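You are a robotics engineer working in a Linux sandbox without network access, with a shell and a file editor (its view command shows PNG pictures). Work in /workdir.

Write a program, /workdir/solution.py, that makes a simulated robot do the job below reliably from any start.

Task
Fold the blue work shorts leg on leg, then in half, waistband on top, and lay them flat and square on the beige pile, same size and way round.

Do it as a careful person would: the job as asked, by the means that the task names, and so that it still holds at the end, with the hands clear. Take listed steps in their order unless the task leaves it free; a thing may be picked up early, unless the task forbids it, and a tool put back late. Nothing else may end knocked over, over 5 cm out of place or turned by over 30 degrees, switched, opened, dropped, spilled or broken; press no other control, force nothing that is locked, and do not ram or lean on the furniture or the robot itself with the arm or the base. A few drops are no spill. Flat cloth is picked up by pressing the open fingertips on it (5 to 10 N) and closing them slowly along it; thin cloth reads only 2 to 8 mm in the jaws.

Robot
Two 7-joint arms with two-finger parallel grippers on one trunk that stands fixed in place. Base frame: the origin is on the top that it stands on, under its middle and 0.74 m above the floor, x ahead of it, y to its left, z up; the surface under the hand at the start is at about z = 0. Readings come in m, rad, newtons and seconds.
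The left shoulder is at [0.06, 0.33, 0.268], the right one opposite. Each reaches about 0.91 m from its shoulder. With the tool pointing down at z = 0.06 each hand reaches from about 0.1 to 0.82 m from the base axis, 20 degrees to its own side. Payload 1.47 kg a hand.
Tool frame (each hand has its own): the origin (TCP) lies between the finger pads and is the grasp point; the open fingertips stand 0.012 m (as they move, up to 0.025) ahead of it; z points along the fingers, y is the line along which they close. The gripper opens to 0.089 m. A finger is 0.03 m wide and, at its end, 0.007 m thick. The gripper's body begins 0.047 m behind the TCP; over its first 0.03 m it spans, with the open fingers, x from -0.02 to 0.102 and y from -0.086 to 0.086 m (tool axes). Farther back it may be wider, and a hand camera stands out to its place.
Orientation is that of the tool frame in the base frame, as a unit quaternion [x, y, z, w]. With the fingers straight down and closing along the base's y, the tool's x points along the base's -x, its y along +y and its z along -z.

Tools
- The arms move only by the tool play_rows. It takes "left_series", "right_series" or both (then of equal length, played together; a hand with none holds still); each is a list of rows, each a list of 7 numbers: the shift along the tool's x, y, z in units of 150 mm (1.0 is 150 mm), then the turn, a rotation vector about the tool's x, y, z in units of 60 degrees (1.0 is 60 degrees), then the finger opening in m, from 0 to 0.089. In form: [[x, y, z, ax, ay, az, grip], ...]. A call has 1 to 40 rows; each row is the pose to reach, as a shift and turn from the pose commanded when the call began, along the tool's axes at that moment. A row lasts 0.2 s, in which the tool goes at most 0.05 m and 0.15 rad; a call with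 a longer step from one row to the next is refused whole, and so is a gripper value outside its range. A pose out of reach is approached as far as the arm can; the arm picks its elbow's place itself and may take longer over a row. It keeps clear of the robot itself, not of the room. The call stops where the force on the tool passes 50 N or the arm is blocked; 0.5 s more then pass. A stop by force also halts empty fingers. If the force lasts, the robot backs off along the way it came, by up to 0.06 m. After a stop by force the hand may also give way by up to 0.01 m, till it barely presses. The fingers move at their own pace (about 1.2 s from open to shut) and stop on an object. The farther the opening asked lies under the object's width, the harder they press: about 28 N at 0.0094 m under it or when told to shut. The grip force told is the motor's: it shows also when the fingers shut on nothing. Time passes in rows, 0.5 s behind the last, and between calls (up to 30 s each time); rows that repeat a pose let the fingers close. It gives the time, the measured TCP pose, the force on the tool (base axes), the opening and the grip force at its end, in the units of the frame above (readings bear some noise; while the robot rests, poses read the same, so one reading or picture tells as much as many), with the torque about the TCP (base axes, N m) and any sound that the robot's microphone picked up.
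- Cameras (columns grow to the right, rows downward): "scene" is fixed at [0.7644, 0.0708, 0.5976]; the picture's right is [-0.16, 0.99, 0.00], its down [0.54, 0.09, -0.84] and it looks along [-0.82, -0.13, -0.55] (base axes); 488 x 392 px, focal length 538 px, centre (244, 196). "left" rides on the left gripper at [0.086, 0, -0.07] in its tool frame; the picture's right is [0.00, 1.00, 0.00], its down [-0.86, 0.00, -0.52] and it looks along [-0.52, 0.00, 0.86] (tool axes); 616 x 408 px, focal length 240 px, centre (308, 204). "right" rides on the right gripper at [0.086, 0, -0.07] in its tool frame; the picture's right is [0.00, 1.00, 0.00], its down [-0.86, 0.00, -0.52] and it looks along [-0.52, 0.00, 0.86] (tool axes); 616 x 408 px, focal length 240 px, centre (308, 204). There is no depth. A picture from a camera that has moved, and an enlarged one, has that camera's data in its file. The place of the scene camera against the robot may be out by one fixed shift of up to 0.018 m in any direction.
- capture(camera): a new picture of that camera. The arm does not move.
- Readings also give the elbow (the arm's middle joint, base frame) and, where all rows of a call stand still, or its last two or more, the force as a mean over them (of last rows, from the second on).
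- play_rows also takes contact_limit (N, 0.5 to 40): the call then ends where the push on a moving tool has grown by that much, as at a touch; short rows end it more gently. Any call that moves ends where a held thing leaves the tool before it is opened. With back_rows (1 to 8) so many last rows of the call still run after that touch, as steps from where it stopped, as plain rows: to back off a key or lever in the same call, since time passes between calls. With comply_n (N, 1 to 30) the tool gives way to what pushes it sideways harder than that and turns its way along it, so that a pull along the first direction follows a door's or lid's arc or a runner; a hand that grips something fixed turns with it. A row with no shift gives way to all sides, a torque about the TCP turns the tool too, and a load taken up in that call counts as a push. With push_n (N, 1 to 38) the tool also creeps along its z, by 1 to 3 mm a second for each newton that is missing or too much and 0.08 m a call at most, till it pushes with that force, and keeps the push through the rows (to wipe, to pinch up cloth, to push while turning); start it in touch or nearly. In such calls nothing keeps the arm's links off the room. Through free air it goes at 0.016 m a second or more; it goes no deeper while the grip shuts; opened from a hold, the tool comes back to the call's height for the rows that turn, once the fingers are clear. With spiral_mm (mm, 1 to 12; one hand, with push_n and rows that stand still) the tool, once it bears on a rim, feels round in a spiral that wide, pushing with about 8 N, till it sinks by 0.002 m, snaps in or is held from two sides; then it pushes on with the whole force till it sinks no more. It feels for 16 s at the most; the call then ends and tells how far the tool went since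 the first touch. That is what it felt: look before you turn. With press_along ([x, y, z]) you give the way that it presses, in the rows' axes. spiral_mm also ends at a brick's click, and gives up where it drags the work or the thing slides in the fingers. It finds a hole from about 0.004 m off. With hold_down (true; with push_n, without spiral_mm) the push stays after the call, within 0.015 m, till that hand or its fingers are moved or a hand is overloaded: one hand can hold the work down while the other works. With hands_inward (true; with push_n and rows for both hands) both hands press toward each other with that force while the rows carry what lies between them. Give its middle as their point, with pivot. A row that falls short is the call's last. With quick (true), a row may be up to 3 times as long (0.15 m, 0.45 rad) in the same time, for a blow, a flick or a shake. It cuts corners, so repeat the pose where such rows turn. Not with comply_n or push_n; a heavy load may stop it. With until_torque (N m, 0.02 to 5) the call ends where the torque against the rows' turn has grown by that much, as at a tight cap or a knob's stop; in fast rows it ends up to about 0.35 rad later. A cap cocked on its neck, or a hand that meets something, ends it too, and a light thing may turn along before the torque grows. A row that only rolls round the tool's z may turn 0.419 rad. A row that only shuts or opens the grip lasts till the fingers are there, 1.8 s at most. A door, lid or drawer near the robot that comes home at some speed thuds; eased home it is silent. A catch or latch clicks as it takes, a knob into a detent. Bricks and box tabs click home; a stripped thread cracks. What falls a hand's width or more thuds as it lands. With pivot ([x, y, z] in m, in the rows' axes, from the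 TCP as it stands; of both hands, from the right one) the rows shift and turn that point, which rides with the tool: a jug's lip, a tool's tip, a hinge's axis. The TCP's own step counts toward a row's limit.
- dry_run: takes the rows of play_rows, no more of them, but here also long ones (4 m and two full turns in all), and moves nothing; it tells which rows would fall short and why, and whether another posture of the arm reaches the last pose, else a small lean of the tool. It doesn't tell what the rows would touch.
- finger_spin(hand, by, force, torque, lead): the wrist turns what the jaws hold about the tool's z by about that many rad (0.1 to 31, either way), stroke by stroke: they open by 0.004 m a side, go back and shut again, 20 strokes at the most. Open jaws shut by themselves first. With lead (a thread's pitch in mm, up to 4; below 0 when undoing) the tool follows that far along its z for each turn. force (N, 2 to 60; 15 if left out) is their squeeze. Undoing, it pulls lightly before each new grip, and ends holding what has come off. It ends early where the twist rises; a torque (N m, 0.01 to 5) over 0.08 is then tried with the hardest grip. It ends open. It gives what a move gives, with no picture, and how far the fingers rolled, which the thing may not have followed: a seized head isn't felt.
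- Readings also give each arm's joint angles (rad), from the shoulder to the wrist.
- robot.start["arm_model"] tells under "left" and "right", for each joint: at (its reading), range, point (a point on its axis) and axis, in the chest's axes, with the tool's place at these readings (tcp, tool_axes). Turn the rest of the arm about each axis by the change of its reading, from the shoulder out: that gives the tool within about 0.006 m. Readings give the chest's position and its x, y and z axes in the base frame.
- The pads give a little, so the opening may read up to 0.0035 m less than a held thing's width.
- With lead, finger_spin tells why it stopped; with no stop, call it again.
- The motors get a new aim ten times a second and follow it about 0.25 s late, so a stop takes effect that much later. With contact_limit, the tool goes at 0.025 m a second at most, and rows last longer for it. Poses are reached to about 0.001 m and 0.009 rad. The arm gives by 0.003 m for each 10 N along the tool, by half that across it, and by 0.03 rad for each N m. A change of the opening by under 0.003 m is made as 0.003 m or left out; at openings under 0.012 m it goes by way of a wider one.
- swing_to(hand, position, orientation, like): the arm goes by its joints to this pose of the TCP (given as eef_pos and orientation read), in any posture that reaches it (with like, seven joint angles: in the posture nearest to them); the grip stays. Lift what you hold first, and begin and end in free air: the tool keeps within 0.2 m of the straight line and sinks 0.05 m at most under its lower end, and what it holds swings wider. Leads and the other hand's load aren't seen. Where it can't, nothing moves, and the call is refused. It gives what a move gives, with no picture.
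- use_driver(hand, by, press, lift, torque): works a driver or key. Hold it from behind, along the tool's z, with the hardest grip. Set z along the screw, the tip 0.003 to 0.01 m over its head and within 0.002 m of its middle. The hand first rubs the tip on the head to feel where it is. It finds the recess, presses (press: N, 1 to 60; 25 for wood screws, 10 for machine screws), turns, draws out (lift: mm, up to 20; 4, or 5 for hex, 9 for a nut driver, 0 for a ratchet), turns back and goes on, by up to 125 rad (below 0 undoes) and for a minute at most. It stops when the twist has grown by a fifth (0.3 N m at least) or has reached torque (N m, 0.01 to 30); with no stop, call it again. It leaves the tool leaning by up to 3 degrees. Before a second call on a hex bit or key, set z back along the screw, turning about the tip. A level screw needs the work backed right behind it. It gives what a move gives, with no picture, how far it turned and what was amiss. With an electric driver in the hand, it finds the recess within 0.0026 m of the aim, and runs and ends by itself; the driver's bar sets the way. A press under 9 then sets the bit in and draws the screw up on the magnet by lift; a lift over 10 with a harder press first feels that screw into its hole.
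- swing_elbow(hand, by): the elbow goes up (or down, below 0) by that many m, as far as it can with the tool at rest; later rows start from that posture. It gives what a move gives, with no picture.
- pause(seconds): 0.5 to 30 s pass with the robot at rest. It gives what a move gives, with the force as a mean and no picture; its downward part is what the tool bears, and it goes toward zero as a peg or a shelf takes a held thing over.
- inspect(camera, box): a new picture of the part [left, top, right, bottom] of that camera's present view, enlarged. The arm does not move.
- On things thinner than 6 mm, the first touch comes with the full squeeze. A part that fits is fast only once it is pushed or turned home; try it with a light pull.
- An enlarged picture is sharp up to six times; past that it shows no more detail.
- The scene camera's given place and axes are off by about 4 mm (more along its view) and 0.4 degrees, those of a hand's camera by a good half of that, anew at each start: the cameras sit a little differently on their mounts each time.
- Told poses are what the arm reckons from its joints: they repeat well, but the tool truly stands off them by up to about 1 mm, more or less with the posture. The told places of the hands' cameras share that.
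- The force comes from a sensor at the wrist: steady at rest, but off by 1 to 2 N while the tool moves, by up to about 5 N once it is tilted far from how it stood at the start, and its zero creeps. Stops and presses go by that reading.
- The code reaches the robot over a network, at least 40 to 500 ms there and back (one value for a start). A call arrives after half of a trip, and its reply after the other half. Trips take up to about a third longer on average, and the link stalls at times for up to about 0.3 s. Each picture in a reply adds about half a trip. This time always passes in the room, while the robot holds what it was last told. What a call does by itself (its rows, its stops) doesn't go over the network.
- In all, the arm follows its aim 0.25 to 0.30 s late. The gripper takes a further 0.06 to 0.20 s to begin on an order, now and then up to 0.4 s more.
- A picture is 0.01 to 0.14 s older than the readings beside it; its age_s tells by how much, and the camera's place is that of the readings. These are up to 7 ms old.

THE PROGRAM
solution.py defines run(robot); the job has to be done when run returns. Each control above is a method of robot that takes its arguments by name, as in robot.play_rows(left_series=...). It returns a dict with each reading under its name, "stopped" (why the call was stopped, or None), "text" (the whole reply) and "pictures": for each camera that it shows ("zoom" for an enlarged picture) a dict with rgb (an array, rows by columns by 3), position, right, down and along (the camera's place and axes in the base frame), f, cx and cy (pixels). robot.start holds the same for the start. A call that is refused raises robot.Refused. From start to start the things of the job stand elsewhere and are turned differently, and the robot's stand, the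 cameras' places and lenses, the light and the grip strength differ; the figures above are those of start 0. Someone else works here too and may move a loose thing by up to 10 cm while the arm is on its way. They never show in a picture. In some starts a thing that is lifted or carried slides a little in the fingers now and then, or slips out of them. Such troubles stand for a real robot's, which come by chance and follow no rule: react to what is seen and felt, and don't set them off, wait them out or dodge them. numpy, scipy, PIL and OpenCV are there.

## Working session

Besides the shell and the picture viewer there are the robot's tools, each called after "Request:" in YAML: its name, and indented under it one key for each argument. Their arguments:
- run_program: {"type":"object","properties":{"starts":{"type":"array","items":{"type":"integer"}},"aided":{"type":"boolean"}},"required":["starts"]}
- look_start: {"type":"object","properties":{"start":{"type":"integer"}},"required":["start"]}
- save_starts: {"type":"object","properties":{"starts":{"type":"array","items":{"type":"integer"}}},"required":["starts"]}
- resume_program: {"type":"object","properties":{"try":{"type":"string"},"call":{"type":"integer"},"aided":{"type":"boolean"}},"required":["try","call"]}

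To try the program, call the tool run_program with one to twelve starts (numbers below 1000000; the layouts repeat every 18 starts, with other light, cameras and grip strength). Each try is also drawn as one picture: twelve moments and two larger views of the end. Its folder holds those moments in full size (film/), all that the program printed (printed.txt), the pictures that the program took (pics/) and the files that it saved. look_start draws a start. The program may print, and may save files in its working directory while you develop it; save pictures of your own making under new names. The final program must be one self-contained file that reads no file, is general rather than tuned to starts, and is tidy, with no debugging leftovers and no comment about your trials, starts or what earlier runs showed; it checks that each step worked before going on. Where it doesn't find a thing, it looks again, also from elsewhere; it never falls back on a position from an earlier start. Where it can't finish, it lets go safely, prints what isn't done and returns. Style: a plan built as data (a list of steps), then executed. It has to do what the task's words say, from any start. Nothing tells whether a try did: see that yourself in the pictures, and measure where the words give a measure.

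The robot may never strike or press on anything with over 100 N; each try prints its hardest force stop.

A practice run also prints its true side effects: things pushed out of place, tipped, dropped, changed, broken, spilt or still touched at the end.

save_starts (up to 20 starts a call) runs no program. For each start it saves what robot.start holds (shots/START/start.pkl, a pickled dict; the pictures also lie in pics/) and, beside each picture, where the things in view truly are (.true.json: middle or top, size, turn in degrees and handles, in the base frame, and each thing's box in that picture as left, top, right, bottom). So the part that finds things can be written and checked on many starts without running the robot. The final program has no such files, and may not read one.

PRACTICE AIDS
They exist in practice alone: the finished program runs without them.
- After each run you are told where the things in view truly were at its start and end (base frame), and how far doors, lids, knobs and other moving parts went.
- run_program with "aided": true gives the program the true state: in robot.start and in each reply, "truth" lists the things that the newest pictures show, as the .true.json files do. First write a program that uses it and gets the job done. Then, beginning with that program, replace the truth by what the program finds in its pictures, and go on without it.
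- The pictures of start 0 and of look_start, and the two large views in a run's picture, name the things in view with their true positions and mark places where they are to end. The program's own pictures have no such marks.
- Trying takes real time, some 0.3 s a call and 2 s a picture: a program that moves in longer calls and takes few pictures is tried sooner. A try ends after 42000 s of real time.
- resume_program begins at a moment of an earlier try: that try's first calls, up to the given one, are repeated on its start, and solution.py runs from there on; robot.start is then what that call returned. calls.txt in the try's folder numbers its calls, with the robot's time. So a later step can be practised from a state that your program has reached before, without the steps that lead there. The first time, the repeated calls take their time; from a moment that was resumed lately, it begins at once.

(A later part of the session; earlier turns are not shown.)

```bash
cd /workdir; sed -n 1,420p dev/job.py
```

```text
from see import *

TIPS = 0.025
CAMERA = np.array([0.086, 0.0, -0.07])
HANG = 0.86
WAIST = SEAM[0, 1]
FLAT = np.r_[SEAM, [(LENGTH, 0.045), (CROTCH, 0.0), (LENGTH, -0.045)], SEAM[::-1] * [1, -1]]
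MOST_TROUBLES, MOST_SECONDS = 14, 1300


def handed(origin, angle):
    """A Frame whose second coordinate counts toward the left hand's side."""
    return Frame(origin, angle, 1.0 if math.cos(angle) > 0 else -1.0)


def inward(mask, tip):
    """The way from a corner into the cloth."""
    points = GRID[mask]
    near = points[np.linalg.norm(points - tip, axis=1) < 0.06]
    return unit((near if len(near) else points).mean(0) - tip)


class Job:
    def __init__(self, robot):
        self.rig = Rig(robot)
        self.arm = self.rig.arm
        self.held = set()
        self.pile = self.loose_corner = None
        self.picks = 0

    def note(self, *a):
        pass

    # ------------------------------------------------------------ looking
    def view_pose(self, xy, height, pitch=0.28):
        """The pose that puts a hand's camera over a place, looking nearly straight down."""
        pose = np.r_[xy, height, pitch, 0.0, 0.0]
        pose[:3] -= matrix(pose) @ CAMERA
        return pose

    def pile_box(self):
        return Box(self.pile.at((FOLD / 2, 0.147)), self.pile.axis, (FOLD, 0.295))

    def pile_view(self):
        return self.view_pose(self.pile_box().middle + [0.06, -0.03 * SIDE[self.near]], 0.47, 0.22)

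    def find_pile(self):
        rig = self.rig
        for x, y, height in ((0.43, 0.16, 0.57), (0.35, 0.21, 0.6), (0.52, 0.2, 0.5)):
            order = sorted(HANDS, key=lambda h: SIDE[h] * rig.where(h)[1])
            rig.swing_both({h: self.view_pose([x, y * SIDE[h]], height, 0.3) for h in order})
            self.pictures = {h: rig.picture(h) for h in HANDS}
            self.tone = {h: table_tone(p) for h, p in self.pictures.items()}
            self.table = find_table(self.pictures, self.tone)
            fits = [fit_outline(pile_mask(p, self.tone[h], self.table), FOLDED, (1.0, -1.0)) for h, p in self.pictures.items()]
            pile, misfit = min(fits, key=lambda fit: fit[1])
            if misfit < 0.012:
                return pile
        raise Trouble("the beige pile is not in view")

    def look_round(self):
        """Finds the table, the pile, the free part of the table and the shorts."""
        self.pile = self.find_pile()
        middle = self.pile_box().middle
        self.near = "left" if middle[1] > 0 else "right"
        self.free = OTHER[self.near]
        k = int(np.argmax(self.table.size))
        along = [self.table.axis, left_of(self.table.axis)][k]
        along = along * np.sign(along @ (middle - self.table.middle))
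        limit = along @ self.table.middle + self.table.size[k] / 2 - 0.08
        self.rig.fence = {h: (along, limit) for h in HANDS if limit - along @ self.arm[h].shoulder[:2] < 0.2}
        points = GRID[::8, ::8].reshape(-1, 2)
        points = points[(points[:, 0] > 0.3) & (abs(points[:, 1]) < 0.31)]
        room = np.minimum(self.table.inside(points), -self.pile_box().inside(points))
        self.spot = points[room > room.max() - 0.02].mean(0) + [0.04, 0.0]
        self.mask = cloth_mask(self.pictures[self.free], self.tone[self.free], self.table, 0.03)
        self.note("round", self.table.middle, self.table.size, self.pile.origin, self.pile.angle, self.pile.side, self.spot, self.rig.fence)
        self.rig.swing_both({self.near: self.pile_view()})

    def survey(self, about):
        """Lifts the empty hands and looks down on the shorts with one and on the pile with the other."""
        rig, near, free = self.rig, self.near, self.free
        above = [np.clip(about[0] + 0.02, 0.35, 0.5), np.clip(about[1], -0.3, 0.3)]
        goals = {near: self.pile_view(), free: self.view_pose(above, 0.68)}
        goals[free][1] -= SIDE[near] * max(0.3 - SIDE[near] * (goals[near][1] - goals[free][1]), 0)
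        low = {h: [np.r_[p[:2], 0.14, p[3:]]] for h in HANDS if (p := rig.where(h))[2] < 0.13}
        if low:
            rig.move(low, 0.22)
        rig.swing_both(goals)
        self.pictures = {h: rig.picture(h) for h in (free, near)}
        self.beige = pile_mask(self.pictures[near], self.tone[near], self.table)
        pile, misfit = fit_outline(self.beige, FOLDED, (self.pile.side,))
        if misfit < 0.006:
            self.pile = pile
        ground = np.interp(self.pile_box().inside(GRID), [-0.06, 0.0], [0.0, PILE_TOP])
        self.mask = cloth_mask(self.pictures[free], self.tone[free], self.table, ground + 0.008)
        self.note("survey", area(self.mask), self.pile.origin, self.pile.angle, misfit)

    def find_shorts(self):
        for shift in ((0.0, 0.0), (0.15, 0.2), (0.15, -0.2)):
            self.survey(self.spot + shift)
            if area(self.mask) > 0.01:
                return
        raise Trouble("the blue shorts are not in view")

    def find_hips(self):
        hips, misfit = fit_outline(self.mask, HIPS)
        self.note("hips", misfit, hips and (hips.origin, hips.angle))
        if misfit > 0.012 or abs(hips.axis[0]) < 0.4:
            raise Trouble("the waistband does not lie flat")
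        return handed(hips.origin, hips.angle)

    def waist_corner(self, frame, side):
        """Where the waistband ends on that side of a Frame, in the Frame's coordinates."""
        local = frame.local(GRID[self.mask])
        local = local[np.linalg.norm(local - (0.0, side * WAIST), axis=1) < 0.035]
        if not len(local):
            raise Trouble("an end of the waistband is tucked in")
        corner = local[np.argmax(local @ [-1.0, side])]
        self.note("corner", corner)
        return corner

    # ------------------------------------------------------------ grasping
    def reach(self, hand, point):
        return np.linalg.norm(np.asarray(point)[..., :2] - self.arm[hand].shoulder[:2], axis=-1)

    def span(self):
        return np.linalg.norm(self.rig.where("left")[:3] - self.rig.where("right")[:3])

    def closing(self, hand, point, way):
        """The point, and the easier of the two yaws at which the fingers close along that way there."""
        bearing = self.arm[hand].bearing(point)
        return point, bearing + wrap(2 * (heading(way) + math.pi / 2 - bearing)) / 2

    def floor(self, point):
        return PILE_TOP if self.pile_box().inside(point) > -0.03 else 0.0

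    def pinch(self, spots, width=0.04, above=0.008, force=6, least=0.001):
        """Presses open fingertips on the cloth and closes them along it, again if they catch less than least.

        spots: hand -> (point, yaw)."""
        rig, ways = self.rig, {}
        for hand, (point, yaw) in spots.items():
            rig.grip[hand] = width
            ways[hand] = [self.arm[hand].pose([*point, z + self.floor(point)], yaw) for z in (0.1, TIPS + above)]
        rig.move({h: w[:1] for h, w in ways.items()}, 0.45)
        for attempt in range(3):
            rig.move({h: w[1:] for h, w in ways.items()}, 0.15)
            widths = {h: rig.grip[h] * np.array([1, 1, 0.67, 0.33, 0]) for h in ways}
            rig.play({h: [rig.where(h)] * 5 for h in ways}, widths, push_n=force + attempt)
            self.note("pinch", {h: (rig.read(h, "eef_pos"), rig.read(h, "wrist_force"), 1000 * rig.read(h, "width")) for h in spots})
            self.held |= set(ways)
            ways = {h: w for h, w in ways.items() if rig.read(h, "width") < least}
            if not ways:
                return
            self.release(ways, min(width + 0.015 * (attempt + 1), OPEN))
        self.release(spots)
        raise Trouble("the pinch did not catch the cloth")

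    def scoop(self, edges, width=0.045, outside=0.008, force=8, pin=1.0, tilt=0.04):
        """Takes all layers at an edge: one fingertip pins the cloth while the other sweeps the edge up against it.

        edges: hand -> (point on the edge, way into the cloth)."""
        rig, ways = self.rig, {}
        for hand, (edge, way) in edges.items():
            point, yaw = self.closing(hand, edge + (width / 2 - outside) * way, way)
            rig.grip[hand] = width
            ways[hand] = [self.arm[hand].pose([*point, z + self.floor(point)], yaw) + np.r_[0, 0, 0, tilt * way, 0] for z in (0.1, TIPS + 0.01)]
        rig.move({h: w[:1] for h, w in ways.items()}, 0.45)
        rig.move({h: w[1:] for h, w in ways.items()}, 0.15)
        widths = width * np.array([1, 1, 0.8, 0.6, 0.4, 0.2, 0, 0])
        rig.play({h: [rig.where(h) + np.r_[pin * (width - w) / 2 * way, 0, 0, 0, 0] for w in widths] for h, (_, way) in edges.items()},
                 {h: widths for h in edges}, push_n=force)
        self.note("scoop", {h: (rig.read(h, "eef_pos"), rig.read(h, "wrist_force"), 1000 * rig.read(h, "width")) for h in edges})
        self.held |= set(edges)

    def check_hold(self):
        if any(self.rig.read(h, "width") < 0.001 for h in self.held):
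            raise Trouble("the cloth slipped out")

    def release(self, hands, width=0.05, stroke=None):
        """Opens the fingers; a level stroke then flattens what stood up between them."""
        self.held -= set(hands)
        self.rig.set_grips({h: width for h in hands})
        if stroke is not None:
            self.rig.move({h: [self.rig.where(h) + np.r_[stroke, 0, 0, 0, 0]] for h in hands}, 0.1)

    def make_room(self, hand, point):
        """Takes the other hand aside if it is near a point that this one has to reach."""
        other = OTHER[hand]
        pose = self.rig.where(other)
        if SIDE[other] * (pose[1] - point[1]) < 0.24:
            y = np.clip(point[1] + 0.3 * SIDE[other], -0.55, 0.55)
            self.rig.move({other: [self.arm[other].pose([0.42, y, np.clip(pose[2], 0.2, 0.3)])]}, 0.4)

    # ------------------------------------------------------------ unfolding in the air
    def hang_pose(self, hand):
        shoulder = self.arm[hand].shoulder[:2]
        out = self.spot - shoulder
        return self.arm[hand].pose([*(shoulder + unit(out) * np.clip(np.linalg.norm(out), 0.36, 0.6)), HANG])

    def side_pose(self, hand, point, lean=1.35):
        """Fingers nearly level and pointing at the other arm's side, with the camera under them."""
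        return np.r_[point[:2], max(point[2], 0.17), 0.0, -SIDE[hand] * lean, SIDE[hand] * math.pi / 2]

    def pick_up(self):
        """Lifts the shorts by a corner known to be loose, or else by a broad outlying lobe, another one each time."""
        if area(self.mask) < 0.01:
            self.find_shorts()
        depth = depth_map(self.mask)
        if self.loose_corner is not None:
            points = GRID[depth > min(0.012, 0.6 * depth.max())]
            score = -np.linalg.norm(points - self.loose_corner, axis=1)
        else:
            points = GRID[depth > min(0.02 if self.picks else 0.036, 0.6 * depth.max())]
            out = points - GRID[self.mask].mean(0)
            score = np.linalg.norm(out, axis=1) + 0.3 * min(self.picks, 1) * out @ toward(2.4 * self.picks)
        self.loose_corner, self.picks = None, self.picks + 1
        score -= 5 * np.maximum(0.04 - self.table.inside(points), 0)
        score -= 5 * np.max([np.maximum(r + 0.07 - np.linalg.norm(points - c, axis=1), 0) for c, r in POSTS], axis=0)
        scores = {h: score - 5 * np.maximum(abs(self.reach(h, points) - 0.44) - 0.26, 0) - 0.15 * (h == self.near) for h in HANDS}
        hand = max(HANDS, key=lambda h: scores[h].max())
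        point = points[scores[hand].argmax()]
        self.make_room(hand, point)
        self.rig.swing_both({hand: self.arm[hand].pose([*point, 0.2])})
        self.pinch({hand: (point, self.arm[hand].bearing(point))}, 0.05, 0.015)
        self.hoist(hand)

    def hoist(self, hand):
        up, top = self.rig.where(hand), self.hang_pose(hand)
        up[2] = max(up[2], 0.22)
        self.make_room(hand, top)
        self.rig.move({hand: [up, self.arm[hand].pose([*top[:2], max(0.5, up[2])]), top]}, 0.3, ease=True)
        self.check_hold()

    def find_tip(self, hand, height):
        """The lowest point of the hanging cloth, carved out of side views of the free hand's camera."""
        rig, top = self.rig, self.rig.where(OTHER[hand])
        axis = top[:2] + 0.02 * top[3:5]
        voxels = np.stack(np.meshgrid(*(np.arange(c - 0.17, c + 0.17, 0.005) for c in axis),
                                      np.arange(0.08, top[2] - 0.25, 0.005), indexing="ij"), -1).astype(np.float32)
        seen, empty = np.zeros(voxels.shape[:3], int), np.zeros(voxels.shape[:3], bool)

        def carve():
            picture = rig.picture(hand)
            state = np.pad(silhouette(picture, self.tone[hand]), 1)
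            pixels = np.rint(project(picture, voxels)).astype(int) + 1
            state = state[np.clip(pixels[..., 1], 0, len(state) - 1), np.clip(pixels[..., 0], 0, state.shape[1] - 1)]
            seen[state > 0] += 1
            empty[state < 0] = True

        def lowest():
            solid = largest((seen >= 2) & ~empty)
            if solid.sum() < 100:
                return None
            bottom = np.flatnonzero(solid.any((0, 1)))[0]
            labels = ndi.label(solid[..., bottom:bottom + 6])[0]
            tip = labels == np.bincount(labels[..., 0][labels[..., 0] > 0]).argmax()
            return np.r_[voxels[..., bottom:bottom + 6, :][tip].mean(0)[:2], voxels[0, 0, bottom, 2]]

        rig.grip[hand] = OPEN
        for shift in (0.19, -0.06):
            rig.move({hand: [self.side_pose(hand, [axis[0] + shift, axis[1] + 0.25 * SIDE[hand], height], 1.25)]}, 0.4)
            carve()
        tip = lowest()
        self.note("tip1", tip)
        if tip is None:
            return None
        rig.move({hand: [self.side_pose(hand, [tip[0], axis[1] + 0.25 * SIDE[hand], tip[2] + 0.03]),
                         self.side_pose(hand, tip + [0.0, 0.14 * SIDE[hand], 0.02])]}, 0.3)
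        carve()
        return lowest()

    def take_lowest(self, hand, height):
        """Brings the jaws up round the lowest point of the hanging cloth and shuts them. Tells whether they hold."""
        rig, side = self.rig, SIDE[hand]
        tip = self.find_tip(hand, height)
        self.note("tip2", tip)
        if tip is None:
            return False
        way = ((0.08, -0.025), (-0.008, -0.025), (-0.008, 0.026))
        rig.move({hand: [self.side_pose(hand, tip + [0.0, y * side, z]) for y, z in way]}, 0.15)
        rig.set_grips({hand: 0.0})
        self.note("took", 1000 * rig.read(hand, "width"))
        if rig.read(hand, "width") > 0.001:
            self.held.add(hand)
            return True
        rig.grip[hand] = OPEN
        rig.move({hand: [self.side_pose(hand, tip + [0.0, 0.22 * side, 0.03])]}, 0.3)
        return False

    def hand_over(self, hand):
        """The hands change places round a wheel, which keeps the cloth from winding on the fingers or whipping:
        the one with the lowest corner goes up, and the other comes down and lets go."""
        other, low, top = OTHER[hand], self.rig.where(hand), self.hang_pose(hand)
        radius = min(self.span() / 2 - 0.035, 0.24)
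        first, last = (low[:3] + self.rig.where(other)[:3]) / 2, top[:3] - [0.0, 0.0, radius]
        rising, sinking = [], []
        for share in (0.25, 0.5, 0.75):
            out, down = math.sin(math.pi * share), math.cos(math.pi * share)
            hub = first + share * (last - first) + [0.08 * out, 0.0, 0.0]
            spoke = radius * np.array([0.35 * out, 0.93 * out * SIDE[hand], -down])
            rising.append(np.r_[hub + spoke, low[3:] + share * (top[3:] - low[3:])])
            sinking.append(self.arm[other].pose(hub - spoke))
        end = self.side_pose(other, last - [-0.03, 0.15 * SIDE[hand], radius - 0.02], 0.9)
        sinking[-1][3:] = (sinking[-2][3:] + end[3:]) / 2
        self.rig.move({hand: [*rising, top], other: [*sinking, end]}, 0.27, ease=True)
        self.check_hold()
        self.release([other], OPEN)

    def hang_by_hems(self):
        """Takes the lowest corner again and again until the hands hold the two corners that are farthest apart."""
        if not self.held:
            self.pick_up()
        height, misses = 0.4, 0
        for _ in range(7):
            self.check_hold()
            holder, = self.held
            self.taker = OTHER[holder]
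            if self.take_lowest(self.taker, height):
                self.note("span", self.span())
                if self.span() > 0.605:
                    return
                self.hand_over(self.taker)
                height = 0.33
            else:
                misses += 1
                top = self.rig.where(holder)
                top[5] = self.arm[holder].bearing(top) + (1.1, -1.1, 0.0)[misses % 3 - 1]
                self.rig.move({holder: [top]}, 0.15, ease=True)
        self.release(set(self.held), OPEN)
        raise Trouble("the hem corners were not found")

    # ------------------------------------------------------------ laying out
    def place(self, about, half, body, spots):
        """Where to lay cloth held 2 * half wide so that it trails roughly along the heading about: on the table, off
        the pile and the robot, and with the spots (place on the cloth, hands, need for bare table) in reach."""
        best, pile = (-np.inf, None), self.pile_box()
        origins = GRID[::6, ::6].reshape(-1, 2)
        origins = origins[(origins[:, 0] > 0.1) & (origins[:, 0] < 0.66) & (abs(origins[:, 1]) < 0.4)]
        track = [((along, SIDE[h] * half), [h], 0.0) for h in HANDS for along in (0.0, 0.15)]
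        for turn in np.radians(np.arange(-50, 51, 10)):
            turned = handed(np.zeros(2), about + turn)
            cloth = origins[:, None] + turned.at(body)
            posts = np.min([np.linalg.norm(cloth - c, axis=-1) - r for c, r in POSTS], axis=0)
            score = (0.7 * (self.table.inside(cloth) > 0) - 3.0 * (pile.inside(cloth) > -0.01) - 8.0 * (posts < 0.02)).mean(1)
            for local, hands, weight in spots + track:
                point = origins + turned.at(local)
                on_pile = pile.inside(point)
                score -= weight * np.maximum(0.05 - self.table.inside(point), 0)
                score -= weight * np.maximum(0.06 - abs(on_pile), 0.04 * (on_pile > 0))
                for hand in hands:
                    out = self.reach(hand, point)
                    nearest = np.interp(SIDE[hand] * point[:, 1], [-0.12, 0.05], [0.21, 0.12])
                    faults = [0.18 - out, out - (0.68 if weight else 0.76), nearest - point[:, 0], 0.1 * (0.22 - out)]
                    score -= 10 * np.maximum(faults, 0).sum(0)
            for hand in HANDS:
                score -= 2 * np.maximum(self.reach(hand, origins + turned.at((0.38, SIDE[hand] * half))) - 0.7, 0)
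            score -= 0.2 * abs(turn)
            if score.max() > best[0]:
                best = (score.max(), handed(origins[score.argmax()], about + turn))
        self.note("place", best[0], best[1].origin, best[1].angle)
        return best[1]

    def pair(self, frame, along, half, height):
        """Poses for both hands on a level line across a handed Frame, each turned to that line as in self.turns."""
        return {h: self.arm[h].pose([*frame.at((along, SIDE[h] * half)), height], heading(frame.across) + self.turns[h])
                for h in HANDS}

    def keep_turns(self):
        line = heading(self.rig.where("left")[:2] - self.rig.where("right")[:2])
        self.turns = {h: self.rig.where(h)[5] - line for h in HANDS}

    def move_pairs(self, pairs, speed):
        self.rig.move({h: [p[h] for p in pairs] for h in HANDS}, speed, ease=True)
        self.check_hold()

    def tension(self, frame):
        return (self.rig.read("right", "wrist_force") - self.rig.read("left", "wrist_force"))[:2] @ frame.across / 2

    def stretch(self, frame, along, half, height, most):
        """Parts the hands until the cloth between them is taut; gives half their distance."""
        while half < most and self.tension(frame) < 2.5:
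            half += 0.01
            self.rig.move({h: [p] for h, p in self.pair(frame, along, half, height).items()}, 0.1)
            self.check_hold()
            self.note("stretch", half, self.tension(frame))
        return half - 0.002 * max(self.tension(frame) - 2.5, 0)

    def lay(self, frame, half, depth):
        """Draws the cloth that hangs depth deep between the hands onto the table, so that it trails along frame."""

        def in_reach(along):
            points = {h: frame.at((along, SIDE[h] * half)) for h in HANDS}
            return all(0.17 < self.reach(h, p) < 0.74 and p[0] > 0.15 for h, p in points.items())

        start = next(filter(in_reach, np.arange(depth + 0.08, 0.25, -0.01)), 0.25)
        end = max(self.floor(frame.at((along, side * half))) for along in (-0.03, 0.0, 0.05) for side in (-1, 1)) + TIPS + 0.012
        way = ((start - 0.04, min(start - 0.1, depth)), (0.12, end + 0.055), (0.0, end))
        self.move_pairs([self.pair(frame, start, half, depth + 0.05)], 0.25)
        self.move_pairs([self.pair(frame, along, half, height) for along, height in way], 0.2)

    def spread_by_hems(self):
        body = fill(np.array([(0, 0.32), (0.36, 0.17), (0.36, -0.17), (0, -0.32)]))
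        spots = [((0.35, s * 0.17), [h], 8) for h, s in SIDE.items()] + [((0, s * 0.3), [], 1) for s in (-1, 1)]
        frame = self.place(0.0, 0.32, body, spots)
        half = self.span() / 2 - 0.03
        self.turns = {h: 0.8 * SIDE[h] - math.pi / 2 for h in HANDS}
        goal = self.pair(frame, 0.24, half - 0.02, 0.46)
        via = {h: goal[h] + np.array([2, 2, 1, 2, 2, 2]) / 4 * (self.rig.where(h) - goal[h]) for h in HANDS}
        self.move_pairs([via, goal, self.pair(frame, 0.24, half, 0.46)], 0.3)
        half = self.stretch(frame, 0.24, half, 0.46, 0.37) - 0.003
        self.lay(frame, half, 0.38)
        self.release(HANDS)
        self.loose_corner = frame.at((0.0, SIDE[self.taker] * half))
        self.survey(frame.at((0.2, 0)))
        self.find_hips()
        self.loose_corner = None

    def lay_by_waist(self):
```

```bash
cd /workdir; sed -n 420,600p dev/job.py; cat dev/exp.py dev/variants.py dev/mockrun.py dev/kin.py dev/t2.py dev/trials.py
```

```text
    def lay_by_waist(self):
        rig, hips = self.rig, self.find_hips()
        points = {h: hips.at(self.waist_corner(hips, s) + (0.016, -0.016 * s)) for h, s in SIDE.items()}
        self.pinch({h: self.closing(h, p, hips.axis) for h, p in points.items()})
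        self.keep_turns()
        seams = np.sign(self.pile.across[1])
        self.mover = mover = "right" if seams > 0 else "left"
        spots = [((0.02, -0.17), [mover], 8), ((0.02, 0.17), [mover], 4), ((0.25, -0.26), [mover], 4),
                 ((0.43, 0.26), [mover], 0), ((0.26, 0.0), [mover], 8), ((0.26, 0.27), [OTHER[mover]], 12)]
        frame = self.place(0.0 if self.pile.axis[0] > 0 else math.pi, 0.17, fill(FLAT),
                           [((s, w * seams), hands, weight) for (s, w), hands, weight in spots])
        half, height = self.span() / 2 - 0.012, LENGTH + 0.07
        up, goal = {h: rig.where(h) + [0, 0, 0.08, 0, 0, 0] for h in HANDS}, self.pair(frame, 0.2, half, height)
        via = {h: self.arm[h].pose([*(goal[h][:2] + up[h][:2]) / 2, 0.65 * height], (goal[h][5] + up[h][5]) / 2) for h in HANDS}
        self.move_pairs([up, via, goal], 0.25)
        half = self.stretch(frame, 0.2, half, height, 0.22)
        self.note("hang")
        self.lay(frame, half, LENGTH)
        self.release(HANDS, stroke=-0.04 * frame.axis)
        self.survey(frame.at((0.15, 0)))
        hips = self.find_hips()
        body = hips.at(fill(FLAT))
        covered = lookup(depth_map(self.mask), body[self.table.inside(body) > 0.02]) > -0.015
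        self.note("covered", covered.mean())
        if covered.mean() < 0.95:
            raise Trouble("the legs do not lie flat")
        self.shorts = Frame(hips.origin, hips.angle, self.pile.side)

    # ------------------------------------------------------------ folding
    def turn_over(self, tip, way, goal, goal_way):
        """Pinches the corner at tip and takes it over in an arc to goal; the ways point from the corner into the cloth."""
        rig, hand = self.rig, self.mover
        self.make_room(hand, goal)
        self.pinch({hand: self.closing(hand, tip + 0.018 * way, way)})
        start, end = rig.where(hand), goal + 0.022 * goal_way
        turn = wrap(2 * (heading(goal_way) - heading(way))) / 2
        if abs(start[5] + turn - self.arm[hand].bearing(end)) > 2.2:
            turn -= math.copysign(math.pi, turn)
        radius = np.linalg.norm(end - start[:2]) / 2
        path = []
        for share in np.linspace(0, 1, 9)[1:]:
            point = start[:2] + (end - start[:2]) * (1 - math.cos(math.pi * share)) / 2
            height = TIPS + 0.018 + 0.85 * radius * math.sin(math.pi * share) + share * self.floor(end)
            path.append(self.arm[hand].pose([*point, height], start[5] + share * turn))
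        rig.move({hand: path}, 0.15, ease=True)
        self.check_hold()
        self.release([hand], stroke=-0.04 * goal_way)
        self.survey(self.shorts.at((0.15, 0)))

    def fold_legs(self):
        """Turns one half over like a page: first its end of the waistband, then its hem."""
        shorts = self.shorts
        tip, goal = (shorts.at((0.018, self.waist_corner(shorts, side)[1])) for side in (-1, 1))
        self.turn_over(tip, shorts.across, goal, -shorts.across)
        points = GRID[self.mask]
        tip = points[np.argmin(shorts.local(points) @ [0.15, 1.0])]
        self.note("hem", shorts.local(tip))
        self.turn_over(tip, inward(self.mask, tip), shorts.at(SEAM[-1]), -unit(shorts.axis + shorts.across))
        strip, misfit = fit_outline(self.mask, STRIP, (shorts.side,), shorts)
        self.note("strip", misfit, strip and (shorts.local(strip.origin), strip.angle - shorts.angle))
        if misfit > 0.008:
            raise Trouble("the legs do not lie on each other")
        self.shorts = strip

    def fold_onto_pile(self):
        """Lifts the shorts at the line of the fold, so that both halves hang together, and lays them on the pile."""
        shorts, pile, line = self.shorts, self.pile, FOLD - 0.005
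        local = shorts.local(GRID[self.mask])
        edges = np.percentile(local[abs(local[:, 0] - line) < 0.015, 1], [0.5, 99.5])
        self.note("edges", edges)
        here = handed(shorts.at((line, edges.mean())), shorts.angle)
        there = handed(pile.at((0.0, edges.mean() - 0.002)), pile.angle)
        half = np.ptp(edges) / 2 - 0.02

        def twist(hand):
            return max(abs(wrap(heading(SIDE[hand] * f.across) - self.arm[hand].bearing(f.at((along, SIDE[hand] * half)))))
                       for f, along in ((here, 0.0), (there, 0.0), (there, line)))

        # The cameras would meet between the hands, so the hand that can do it more easily turns its camera outward.
        spots = {h: self.closing(h, here.at((0.0, s * half)), here.axis) for h, s in SIDE.items()}
        turned = min(HANDS, key=twist)
        spots[turned] = spots[turned][0], heading(SIDE[turned] * here.across)
        self.pinch(spots, 0.07, 0.012, 8, least=0.0058)
        self.keep_turns()
        top = PILE_TOP + TIPS
        self.move_pairs([self.pair(here, 0.0, half, top + line + 0.04)], 0.15)
        self.note("hang", self.tension(here))
        self.move_pairs([self.pair(there, -0.025, half, top + line + 0.03)], 0.15)
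        self.note("there", self.tension(there))
        way = ((0.02, line - 0.03), (FOLD - 0.055, 0.06), (FOLD - 0.015, 0.018))
        self.move_pairs([self.pair(there, along, half, top + height) for along, height in way], 0.12)
        self.release(HANDS)

    def check_result(self):
        """Compares the outline of the folded shorts with the place and the outline of the pile."""
        self.survey(self.spot)
        mask = cloth_mask(self.pictures[self.near], self.tone[self.near], self.table, PILE_TOP + 0.012)
        misfit = fit_outline(mask, FOLDED, (self.pile.side,), self.pile)[1]
        self.note("fit", misfit, area(mask), area(self.beige))
        if misfit > 0.012 or area(self.beige) > 0.012:
            raise Trouble("the shorts do not lie folded on the pile")
        edges = np.percentile(self.pile.local(GRID[mask]), [0.2, 99.8], axis=0) - [(0.0, 0.0), (0.27, 0.3)]
        self.note("result", edges.T.ravel())
        if abs(edges).max() > 0.02:
            raise Trouble(f"an edge of the shorts is {100 * abs(edges).max():.1f} cm off the pile's")

    # ------------------------------------------------------------ after trouble
    def recover(self):
        """Gets from any state to one from which a step of the plan can begin, and gives that step."""
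        if self.pile is None:
            return Job.look_round
        kept = {h for h in self.held if self.rig.read(h, "width") > 0.001}
        if len(kept) == 2:
            kept = {max(HANDS, key=lambda h: self.rig.where(h)[2] - 0.1 * (h == self.near))}
        if len(kept) < 2:
            self.release(set(HANDS) - kept, OPEN)
        if kept:
            self.hoist(*kept)
            return Job.hang_by_hems
        self.find_shorts()
        with suppress(Trouble):
            hips = self.find_hips()
            for side in (-1, 1):
                self.waist_corner(hips, side)
            return Job.lay_by_waist
        return Job.hang_by_hems

    def let_go(self):
        """Lowers what is held over the free part of the table, opens the hands and lifts them."""
        with suppress(Trouble, self.rig.robot.Refused):
            if self.held:
                self.rig.move({h: [self.arm[h].pose([*self.spot + (0.0, 0.15 * SIDE[h]), 0.15])] for h in self.held}, 0.2)
        with suppress(Trouble, self.rig.robot.Refused):
            self.release(HANDS, OPEN)
            self.rig.move({h: [np.r_[(p := self.rig.where(h))[:2], max(p[2], 0.25), p[3:]]] for h in HANDS}, 0.2)


PLAN = [
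    ("find the pile and the shorts", Job.look_round),
    ("unfold the shorts in the air", Job.hang_by_hems),
    ("spread them with the waistband flat", Job.spread_by_hems),
    ("lay them flat by the waistband", Job.lay_by_waist),
    ("fold leg on leg", Job.fold_legs),
    ("fold them in half and lay them on the pile", Job.fold_onto_pile),
    ("check that they lie square on the pile", Job.check_result),
]


def run(robot):
    job, actions = Job(robot), [action for _, action in PLAN]
    step, troubles, troubled = 0, 0, False
    while step < len(PLAN):
        try:
            if troubled:
                job.note("==", "recover")
                step, troubled = actions.index(job.recover()), False
            print(f"{job.rig.reading['t']:.0f} s: {PLAN[step][0]}")
            job.note("==", actions[step].__name__)
            actions[step](job)
            step += 1
        except (Trouble, robot.Refused) as trouble:
            print(f"trouble: {trouble}")
            job.note("TROUBLE", trouble)
            troubles, troubled = troubles + 1, True
            if troubles > MOST_TROUBLES or job.rig.reading["t"] > MOST_SECONDS:
                job.let_go()
                print("Not done: " + "; ".join(name for name, _ in PLAN[step:]))
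                return
    print("Done: the shorts lie folded on the pile.")
import job as J
from job import *
from dbg import *
import glob, time
RESUME = None
exec(open("/workdir/dev/variants.py").read())
TAGS = dict(look_round="round", hang_by_hems="hang", spread_by_hems="wide", lay_by_waist="waist", fold_legs="legs", fold_onto_pile="pile", check_result="pile", recover="recover")
def note(self, *a):
    spy = self.rig.robot
    if a[0] == "==": spy.tag = TAGS.get(a[1], a[1])
    spy.log(*a)
    if a[0] == "hang": self.rig.picture("scene")
    if a[0] == "survey" and getattr(spy, "n", None):
        d = {k: v for k, v in self.__dict__.items() if k not in ("rig", "arm", "pictures")}
        d["rig"] = {k: v for k, v in self.rig.__dict__.items() if k != "robot"}
        pickle.dump(d, open(f"state{spy.n:03d}.pk", "wb"))
Job.note = note
def load(spy, run, call):
    d = pickle.load(open(f"/workdir/runs/{run}/state{call:03d}.pk", "rb"))
    job, rig = Job.__new__(Job), Rig.__new__(Rig)
    rig.__dict__.update(d.pop("rig")); rig.robot = spy
    job.__dict__.update(loose_corner=None); job.__dict__.update(d); job.rig, job.arm = rig, rig.arm
    spy.n, spy.last = call, rig.reading
    return job
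def run(robot, dry=False):
    if dry != "mock" and "t" not in robot.start: robot.start["t"] = 0
    spy = robot if dry == "mock" else Spy(robot)
    J.MOST_SECONDS = LIMIT; t0 = time.time()
    try:
        for f in sorted(glob.glob(f"/workdir/dev/queue/{START}_*.py")) if dry != "mock" else ():
            try: os.rename(f, f + ".done")
            except OSError: continue
            text = open(f + ".done").read(); spy.log("trial", f, time.ctime(), "\n" + text)
            exec(text, dict(globals(), spy=spy)); break
        else: J.run(spy)
    except Exception: spy.log(traceback.format_exc()); print(traceback.format_exc())
    spy.log("end", time.ctime(), time.time() - t0, spy.truth)
LIMIT = 175
"""runs exp.py on the kinematic stand-in, with ideal outcomes"""
import sys, glob, json, pickle
sys.path.insert(0, "/workdir/dev"); sys.path.insert(0, "/tmp")
import exp, job as J
from exp import *
from kin import Mock
from t2 import report
TABLES = {0: (0.29, -0.175, 0), 1: (0.25, 0.11, 0), 16: (0.25, 0.11, 0), 2: (0.265, 0.115, -45), 14: (0.265, 0.115, -45), 7: (0.2, -0.13, 0), 11: (0.2, -0.13, 0), 4: (0.25, 0.015, 0), 5: (0.25, 0.015, 0), 10: (0.25, 0.015, 0)}
def setup(layout):
    m = Mock(layout); m.last = {"t": 0}; m.truth = None
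    m.log = lambda *a: (print("   ", *a) if a[0] in ("round", "place", "TROUBLE") or "Traceback" in str(a[0]) else None)
    th = [t for f in glob.glob(f"/workdir/shots/{layout if layout != 12 else 3}/pics/*.true.json") for t in json.load(open(f))["things"]]
    pile = [t for t in th if "beige" in t["name"] and t["centre"][2] > 0.02][0]; heap = [t for t in th if "blue" in t["name"]][0]
    x, y, a = TABLES.get(layout, (0.25, -0.085, 0))
    J.table_tone = lambda p: (0, 150)
    J.find_table = lambda *k: Box([x, y], toward(math.radians(a)), [0.7, 1.1])
    table = J.find_table()
    Rig.picture = lambda s, c: None
    def paint(P):
        im = np.zeros(GRID.shape[:2], np.uint8); cv2.fillPoly(im, [((P - GRID[0, 0]) / CELL)[:, ::-1].astype(np.int32)], 1); return (im > 0) & (table.inside(GRID) > 0.004)
    ang = math.radians(pile["yaw"] - 90); PF = Frame(Frame(pile["centre"][:2], ang).at((-0.135, -0.154)), ang)
    J.pile_mask = lambda *k: paint(PF.at(FOLDED)) & (m.tag != "pile")
    state = {"n": 0}
    place = Job.__dict__.get("place0") or Job.place; Job.place0 = place
    def pl(s, *k): state["frame"] = place(s, *k); state["job"] = s; return state["frame"]
    Job.place = pl
    def shape():
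        t = m.tag
        if t in ("round", "recover"): return np.array(heap["centre"][:2]) + [[0.1, 0.1], [0.1, -0.1], [-0.1, -0.1], [-0.1, 0.1]]
        f = state["frame"]
        if t == "wide": return f.at(np.r_[[0.36, 0] - SEAM[:6] * [1, -1], [(0, 0.32), (0.07, 0), (0, -0.32)], [0.36, 0] - SEAM[5::-1]])
        if t == "waist": return f.at(FLAT - [0.018, 0])
        if t == "pile": return PF.at(FOLDED)
        f = state["job"].shorts; state["n"] += 1
        if state["n"] == 1: return f.at(np.r_[FLAT[:9], [(0.44, -0.1), (0.25, -0.25), (0.12, 0.0), (0, 0)]])
        return f.at(np.r_[FLAT[:9], [(0, 0)]])
    J.cloth_mask = lambda *k: paint(shape())
    def find_tip(s, hand, height):
        top = s.rig.where(OTHER[hand]); axis = top[:2]; tip = np.r_[axis + [0.04, 0.04], top[2] - (0.66 if state.setdefault("tips", []).append(1) or len(state["tips"]) > int(__import__("os").environ.get("N", 1)) else 0.55)]
        for shift in (0.19, -0.06): s.rig.move({hand: [s.side_pose(hand, [axis[0] + shift, axis[1] + 0.25 * SIDE[hand], height], 1.25)]}, 0.4)
        s.rig.move({hand: [s.side_pose(hand, [tip[0], axis[1] + 0.25 * SIDE[hand], tip[2] + 0.02], 1.4), s.side_pose(hand, tip + [0.0, 0.14 * SIDE[hand], 0.0])]}, 0.3)
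        return tip
    Job.find_tip = find_tip
    Job.tension = lambda s, f: 3.0 * (s.span() > (0.63 if m.tag == "wide" else 0.34))
    return m
def detail(m):
    import os
    h = os.environ.get("H")
    if not h: return
    arm = Arm(m.start, h); last = None
    for tag, t, q, err in m.trace[::int(os.environ.get("S", 3))]:
        if h not in err or tag not in os.environ.get("T", tag): continue
        tcp, tool, P, A = arm.forward(q[h]); L = arm.links(q[h]); hi = L[L[:, 2] > 0.535]
        print(f"{tag} {t:5.1f} tcp{np.round(tcp,2)} el{np.round(P[3],2)} wr{np.round(P[4],2)} y{(hi[:,1]*SIDE[h]).max() if len(hi) else 0:5.2f} sw{arm.swivel(q[h]):5.2f} q{np.round(q[h],1)} e{err[h][0]:.3f}")
if __name__ == "__main__":
    for layout in map(int, sys.argv[1:]):
        print("LAYOUT", layout); m = setup(layout); exp.START = layout + 18; exp.run(m, "mock"); report(m); detail(m); print(getattr(m, "swings", []))
"""kinematic stand-in for the robot: least-norm tracking of rows"""
import sys, pickle, math
sys.path.insert(0, "/workdir/dev")
import numpy as np
from scipy.spatial.transform import Rotation as Rot
from base import Chain, HANDS
class Refused(Exception): pass
def track(ch, q, p, R, n=4):
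    for it in range(n):
        pe, Re, P, A = ch.fk(q)
        e = np.r_[p - pe, 0.3 * Rot.from_matrix(R @ Re.T).as_rotvec()]
        J = np.r_[np.cross(A, pe - P).T, 0.3 * A.T]
        dq = J.T @ np.linalg.solve(J @ J.T + 1e-4 * np.eye(6), e)
        q = np.clip(q + dq * min(1, 0.2 / max(abs(dq).max(), 1e-9)), ch.range[:, 0], ch.range[:, 1])
        if np.linalg.norm(e) < 5e-4: break
    pe, Re, P, A = ch.fk(q)
    return q, np.linalg.norm(np.r_[p - pe, 0.3 * Rot.from_matrix(R @ Re.T).as_rotvec()])
class Mock:
    Refused = Refused
    def __init__(s, layout):
        s.start = pickle.load(open(f"/workdir/shots/{layout}/start.pkl", "rb"))
        s.ch = {h: Chain(s.start, h) for h in HANDS}
        s.q = {h: np.array(s.start[h + "_joint angles"]) for h in HANDS}
        s.w = {h: 0.089 for h in HANDS}
        s.t = 0; s.trace = []; s.tag = ""
    def reply(s):
        r = dict(stopped=None, text="", t=round(s.t, 1), pictures={})
        for h in HANDS:
            p, R, P, A = s.ch[h].fk(s.q[h])
            r.update({h + "_eef_pos": list(p), h + "_orientation": list(Rot.from_matrix(R).as_quat()), h + "_wrist_force": [0, 0, 0], h + "_width": max(s.w[h], 0.007),
                      h + "_grip_force": 0, h + "_joint angles": list(s.q[h]), h + "_elbow": list(P[3])})
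        return r
    def play_rows(s, left_series=None, right_series=None, quick=False, **kw):
        ser = {h: v for h, v in (("left", left_series), ("right", right_series)) if v}
        assert len({len(v) for v in ser.values()}) == 1
        n = len(next(iter(ser.values()))); assert 1 <= n <= 40
        base = {h: s.ch[h].fk(s.q[h])[:2] for h in ser}; prev = dict(base); k = 3 if quick else 1
        for i in range(n):
            err = {}
            for h, v in ser.items():
                p0, R0 = base[h]; r = np.array(v[i])
                p = p0 + R0 @ r[:3] * 0.15; R = R0 @ Rot.from_rotvec(r[3:6] * math.pi / 3).as_matrix()
                d = Rot.from_matrix(prev[h][1].T @ R).as_rotvec()
                if np.linalg.norm(p - prev[h][0]) > 0.05 * k or np.linalg.norm(d) > 0.15 * k: raise Refused(f"step too long {h} {i}")
                assert 0 <= r[6] <= 0.089
                q0 = s.q[h]
                for f in (0.5, 1): s.q[h], e = track(s.ch[h], s.q[h], prev[h][0] + f * (p - prev[h][0]), prev[h][1] @ Rot.from_rotvec(f * d).as_matrix())
                err[h] = (e, abs(s.q[h] - q0).max())
                prev[h] = (p, R); s.w[h] = r[6]
            s.t += 0.2; s.trace.append((s.tag, s.t, dict(s.q), err))
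        s.t += 0.8
        return s.reply()
    def swing_to(s, hand, position, orientation, like):
        q0 = s.q[hand]
        q, e = track(s.ch[hand], np.array(like), np.array(position), Rot.from_quat(orientation).as_matrix(), 30)
        for f in np.linspace(0.1, 1, 10):
            s.q[hand] = q0 + f * (q - q0); s.trace.append((s.tag, s.t, dict(s.q), {hand: (e, 0)}))
        s.t += 3
        return s.reply()
    def swing_elbow(s, hand, by):
        from core import Arm, as_pose
        a = Arm(s.start, hand); q = s.q[hand]; tcp, tool, P, A = a.forward(q); pose = as_pose(tcp, tool, 0); z = P[3, 2] + by
        sw = a.swivel(q); d = 0.02 * np.sign(sw) * (1 if by < 0 else -1)
        for i in range(100):
            sw += d; q = a.solve(q, pose, sw)[0]
            if (a.forward(q)[2][3, 2] - z) * by >= 0 or abs(sw) < 0.02: break
        s.q[hand] = q; s.t += 2; s.swings = getattr(s, "swings", []) + [(s.tag, round(by, 3))]
        return s.reply()
    def pause(s, seconds): s.t += seconds; return s.reply()
import sys; sys.path.insert(0,'/workdir/dev')
from core import *
from kin import Mock
np.set_printoptions(precision=2,suppress=True,linewidth=200)
L,R="left","right"
def report(m):
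    tags=[]
    for t in m.trace:
        if not tags or tags[-1][0]!=t[0]: tags.append((t[0],[]))
        tags[-1][1].append(t)
    arm={h:Arm(m.start,h) for h in HANDS}
    for tag,tr in tags:
        s=f"{tag:10s} t{tr[-1][1]:5.1f}"
        for h in HANDS:
            if not any(h in t[3] for t in tr): s+=" "*78; continue
            ym=-9; pole=9
            for t in tr:
                tcp,_,P,A=arm[h].forward(t[2][h])
                pts=np.concatenate([np.linspace(a,b,8) for a,b in ((P[0],P[2]),(P[2],P[3]),(P[3],P[4]),(P[4],P[6]),(P[6],tcp))])
                hi=pts[(pts[:,2]>0.535)]
                if len(hi): ym=max(ym,(hi[:,1]*SIDE[h]).max())
                pole=min(pole,np.linalg.norm(pts[:,:2]-[-0.02,0],axis=1).min())
            e=max(t[3][h][0] for t in tr if h in t[3]); v=max(t[3][h][1] for t in tr if h in t[3])
            q=tr[-1][2][h]
            s+=f" | {h[0]} y{ym:5.2f} pole{pole:4.2f} e{e:5.3f} v{v:4.2f} sw{arm[h].swivel(q):5.2f} "+" ".join(f"{x:4.1f}" for x in q)
        print(s)
def side(h,p,tilt=1.35):
    d=np.array([0,-SIDE[h]])
    return np.r_[p,tilt*d,SIDE[h]*math.pi/2]
if __name__=="__main__":
    m=Mock(7); a=Rig(m); P={h:a.arm[h].pose for h in HANDS}
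    sw=float(sys.argv[1]); a.fence={L:(np.array([0,1.]),float(sys.argv[2]))}
    m.tag='init'; a.swing(R,P[R]([0.4,-0.3,0.35]),0); a.swing(L,P[L]([0.42,0.1,0.3]),sw)
    m.tag='survey'; a.move({R:[np.r_[0.4,-0.25,0.5,0.27,0,0]]},0.45)
    m.tag='pinch'; a.move({R:[P[R]([0.3,-0.25,0.13]),P[R]([0.3,-0.25,0.03])]},0.45)
    m.tag='hang'; a.move({R:[P[R]([0.3,-0.25,0.13]),P[R]([0.36,-0.15,0.55]),P[R]([0.36,-0.15,0.85])]},0.35)
    m.tag='look1'; a.move({L:[side(L,[0.54,0.1,0.45],1.2)]},0.45)
    m.tag='look2'; a.move({L:[side(L,[0.32,0.1,0.45],1.2)]},0.45)
    m.tag='grasp'; a.move({L:[side(L,[0.36,-0.03,0.35]),side(L,[0.36,-0.15,0.35])]},0.2)
    m.tag='swap'; a.move({L:[side(L,[0.36,-0.02,0.6]),P[L]([0.36,-0.12,0.85],0)],R:[P[R]([0.36,-0.3,0.65]),side(R,[0.4,-0.38,0.58],0.6)]},0.3)
    m.tag='look1'; a.move({R:[side(R,[0.54,-0.4,0.3],1.2)]},0.45)
    m.tag='look2'; a.move({R:[side(R,[0.32,-0.4,0.3],1.2)]},0.45)
    m.tag='grasp'; a.move({R:[side(R,[0.36,-0.27,0.18]),side(R,[0.36,-0.15,0.18])]},0.2)
    m.tag='spread'; a.move({L:[P[L]([0.5,0.0,0.65],0.3),P[L]([0.6,0.08,0.45],0.7)],R:[side(R,[0.5,-0.4,0.35],0.8),P[R]([0.6,-0.56,0.45],-0.8)]},0.3)
    m.tag='lay'; a.move({L:[P[L]([0.3,0.08,0.12],0.7),P[L]([0.17,0.08,0.07],0.7)],R:[P[R]([0.3,-0.56,0.12],-0.8),P[R]([0.17,-0.56,0.05],-0.8)]},0.2)
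    m.tag='survey'; a.move({L:[P[L]([0.2,0.08,0.17],0.7),P[L]([0.4,0.12,0.25])],R:[P[R]([0.2,-0.56,0.17],-0.8),np.r_[0.4,-0.25,0.5,0.27,0,0]]},0.45)
    m.tag='pinchW'; a.move({L:[P[L]([0.45,-0.12,0.13],-0.8),P[L]([0.45,-0.12,0.03],-0.8)],R:[P[R]([0.45,-0.38,0.13],0.8),P[R]([0.45,-0.38,0.03],0.8)]},0.3)
    m.tag='liftW'; a.move({L:[P[L]([0.45,-0.08,0.4],-0.4),P[L]([0.65,-0.05,0.58],0)],R:[P[R]([0.45,-0.38,0.4],0.4),P[R]([0.65,-0.4,0.58],0)]},0.3)
    m.tag='layW'; a.move({L:[P[L]([0.4,-0.05,0.2],0.7),P[L]([0.24,-0.05,0.04],0.7)],R:[P[R]([0.4,-0.4,0.2],-0.7),P[R]([0.24,-0.4,0.04],-0.7)]},0.2)
    m.tag='survey'; a.move({L:[P[L]([0.24,-0.05,0.17],0.7),P[L]([0.4,0.12,0.25])],R:[P[R]([0.24,-0.4,0.17],-0.7),np.r_[0.4,-0.25,0.5,0.27,0,0]]},0.45)
    m.tag='fold'; a.move({R:[P[R]([0.24,-0.4,0.13],-0.8),P[R]([0.24,-0.4,0.03],-0.8),P[R]([0.24,-0.22,0.17],0),P[R]([0.24,-0.05,0.04],0.8),P[R]([0.24,-0.05,0.14],0.8)]},0.2)
    m.tag='pinchN'; a.move({L:[P[L]([0.24,-0.05,0.13],0.8),P[L]([0.24,-0.05,0.03],0.8)],R:[P[R]([0.24,-0.21,0.13],-0.8),P[R]([0.24,-0.21,0.03],-0.8)]},0.3)
    m.tag='liftN'; a.move({L:[P[L]([0.35,0,0.4],0.8),P[L]([0.2,0.15,0.6],0.8)],R:[P[R]([0.35,-0.16,0.4],-0.8),P[R]([0.22,-0.02,0.6],-0.8)]},0.3)
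    m.tag='drape'; a.move({L:[P[L]([0.45,0.25,0.3],0.8),P[L]([0.2,0.18,0.06],0.8)],R:[P[R]([0.49,0.08,0.3],-0.8),P[R]([0.24,0.01,0.06],-0.8)]},0.2)
    report(m); print(m.swings)
from exp import *
def final(self, width=(0.045, 0.045), outside=0.008, force=8, pin=1.0, tilt=0.04, line=0.262, edges=None, stroke=0.0):
    self.note("==", "pile")
    shorts, pile, rig = self.shorts, self.pile, self.rig
    local = shorts.local(GRID[self.mask])
    if edges is None: edges = np.percentile(local[abs(local[:, 0] - line) < 0.015, 1], [0.5, 99.5])
    self.note("edges", edges)
    fold, seam = self.mover, OTHER[self.mover]
    self.scoop({fold: (shorts.at((line, edges[0])), shorts.across), seam: (shorts.at((line, edges[1])), -shorts.across)}, width[0], outside, force, pin, tilt)
    for h in HANDS: rig.picture(h)
    mid = shorts.local((rig.where("left")[:2] + rig.where("right")[:2]) / 2)
    here, there, half = handed(shorts.at(mid), shorts.angle), handed(pile.at((0.0, mid[1] - edges[0] + 0.005)), pile.angle), self.span() / 2
    self.keep_turns()
    top = PILE_TOP + TIPS
    self.move_pairs([self.pair(here, 0.0, half, top + line + 0.04)], 0.15)
    self.note("hang", self.tension(here))
    half = self.stretch(here, 0.0, half, top + line + 0.04, half + 0.025)
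    self.move_pairs([self.pair(there, -0.025, half, top + line + 0.03)], 0.15)
    self.note("hang", self.tension(there))
    way = ((0.02, line - 0.03), (FOLD - 0.055, 0.06), (FOLD - 0.015, 0.018))
    self.move_pairs([self.pair(there, along, half, top + height) for along, height in way], 0.12)
    self.note("hang")
    self.release(HANDS)
    self.check_result()
def probe(self, line, width, force, inset=0.025, fold=True):
    shorts, rig = self.shorts, self.rig
    local = shorts.local(GRID[self.mask])
    edges = np.percentile(local[abs(local[:, 0] - line) < 0.015, 1], [0.5, 99.5]) + [0.02, -inset]
    self.note("probe", line, width, force, inset, edges)
    here, half = handed(shorts.at((line, edges.mean())), shorts.angle), np.ptp(edges) / 2
    spots = {h: (here.at((0.0, s * half)), heading(here.across)) for h, s in SIDE.items() if fold or h == "left"}
    self.pinch(spots, width, 0.008, force)
    low = {h: rig.where(h) for h in spots}
    rig.move({h: [p + [0, 0, 0.1, 0, 0, 0]] for h, p in low.items()}, 0.15)
    self.note("hang", {h: 1000 * rig.read(h, "width") for h in spots})
    rig.move({h: [p + [0, 0, 0.012, 0, 0, 0]] for h, p in low.items()}, 0.2)
    self.release(spots, width)
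    rig.move({h: [p + [0, 0, 0.08, 0, 0, 0]] for h, p in low.items()}, 0.3)
```

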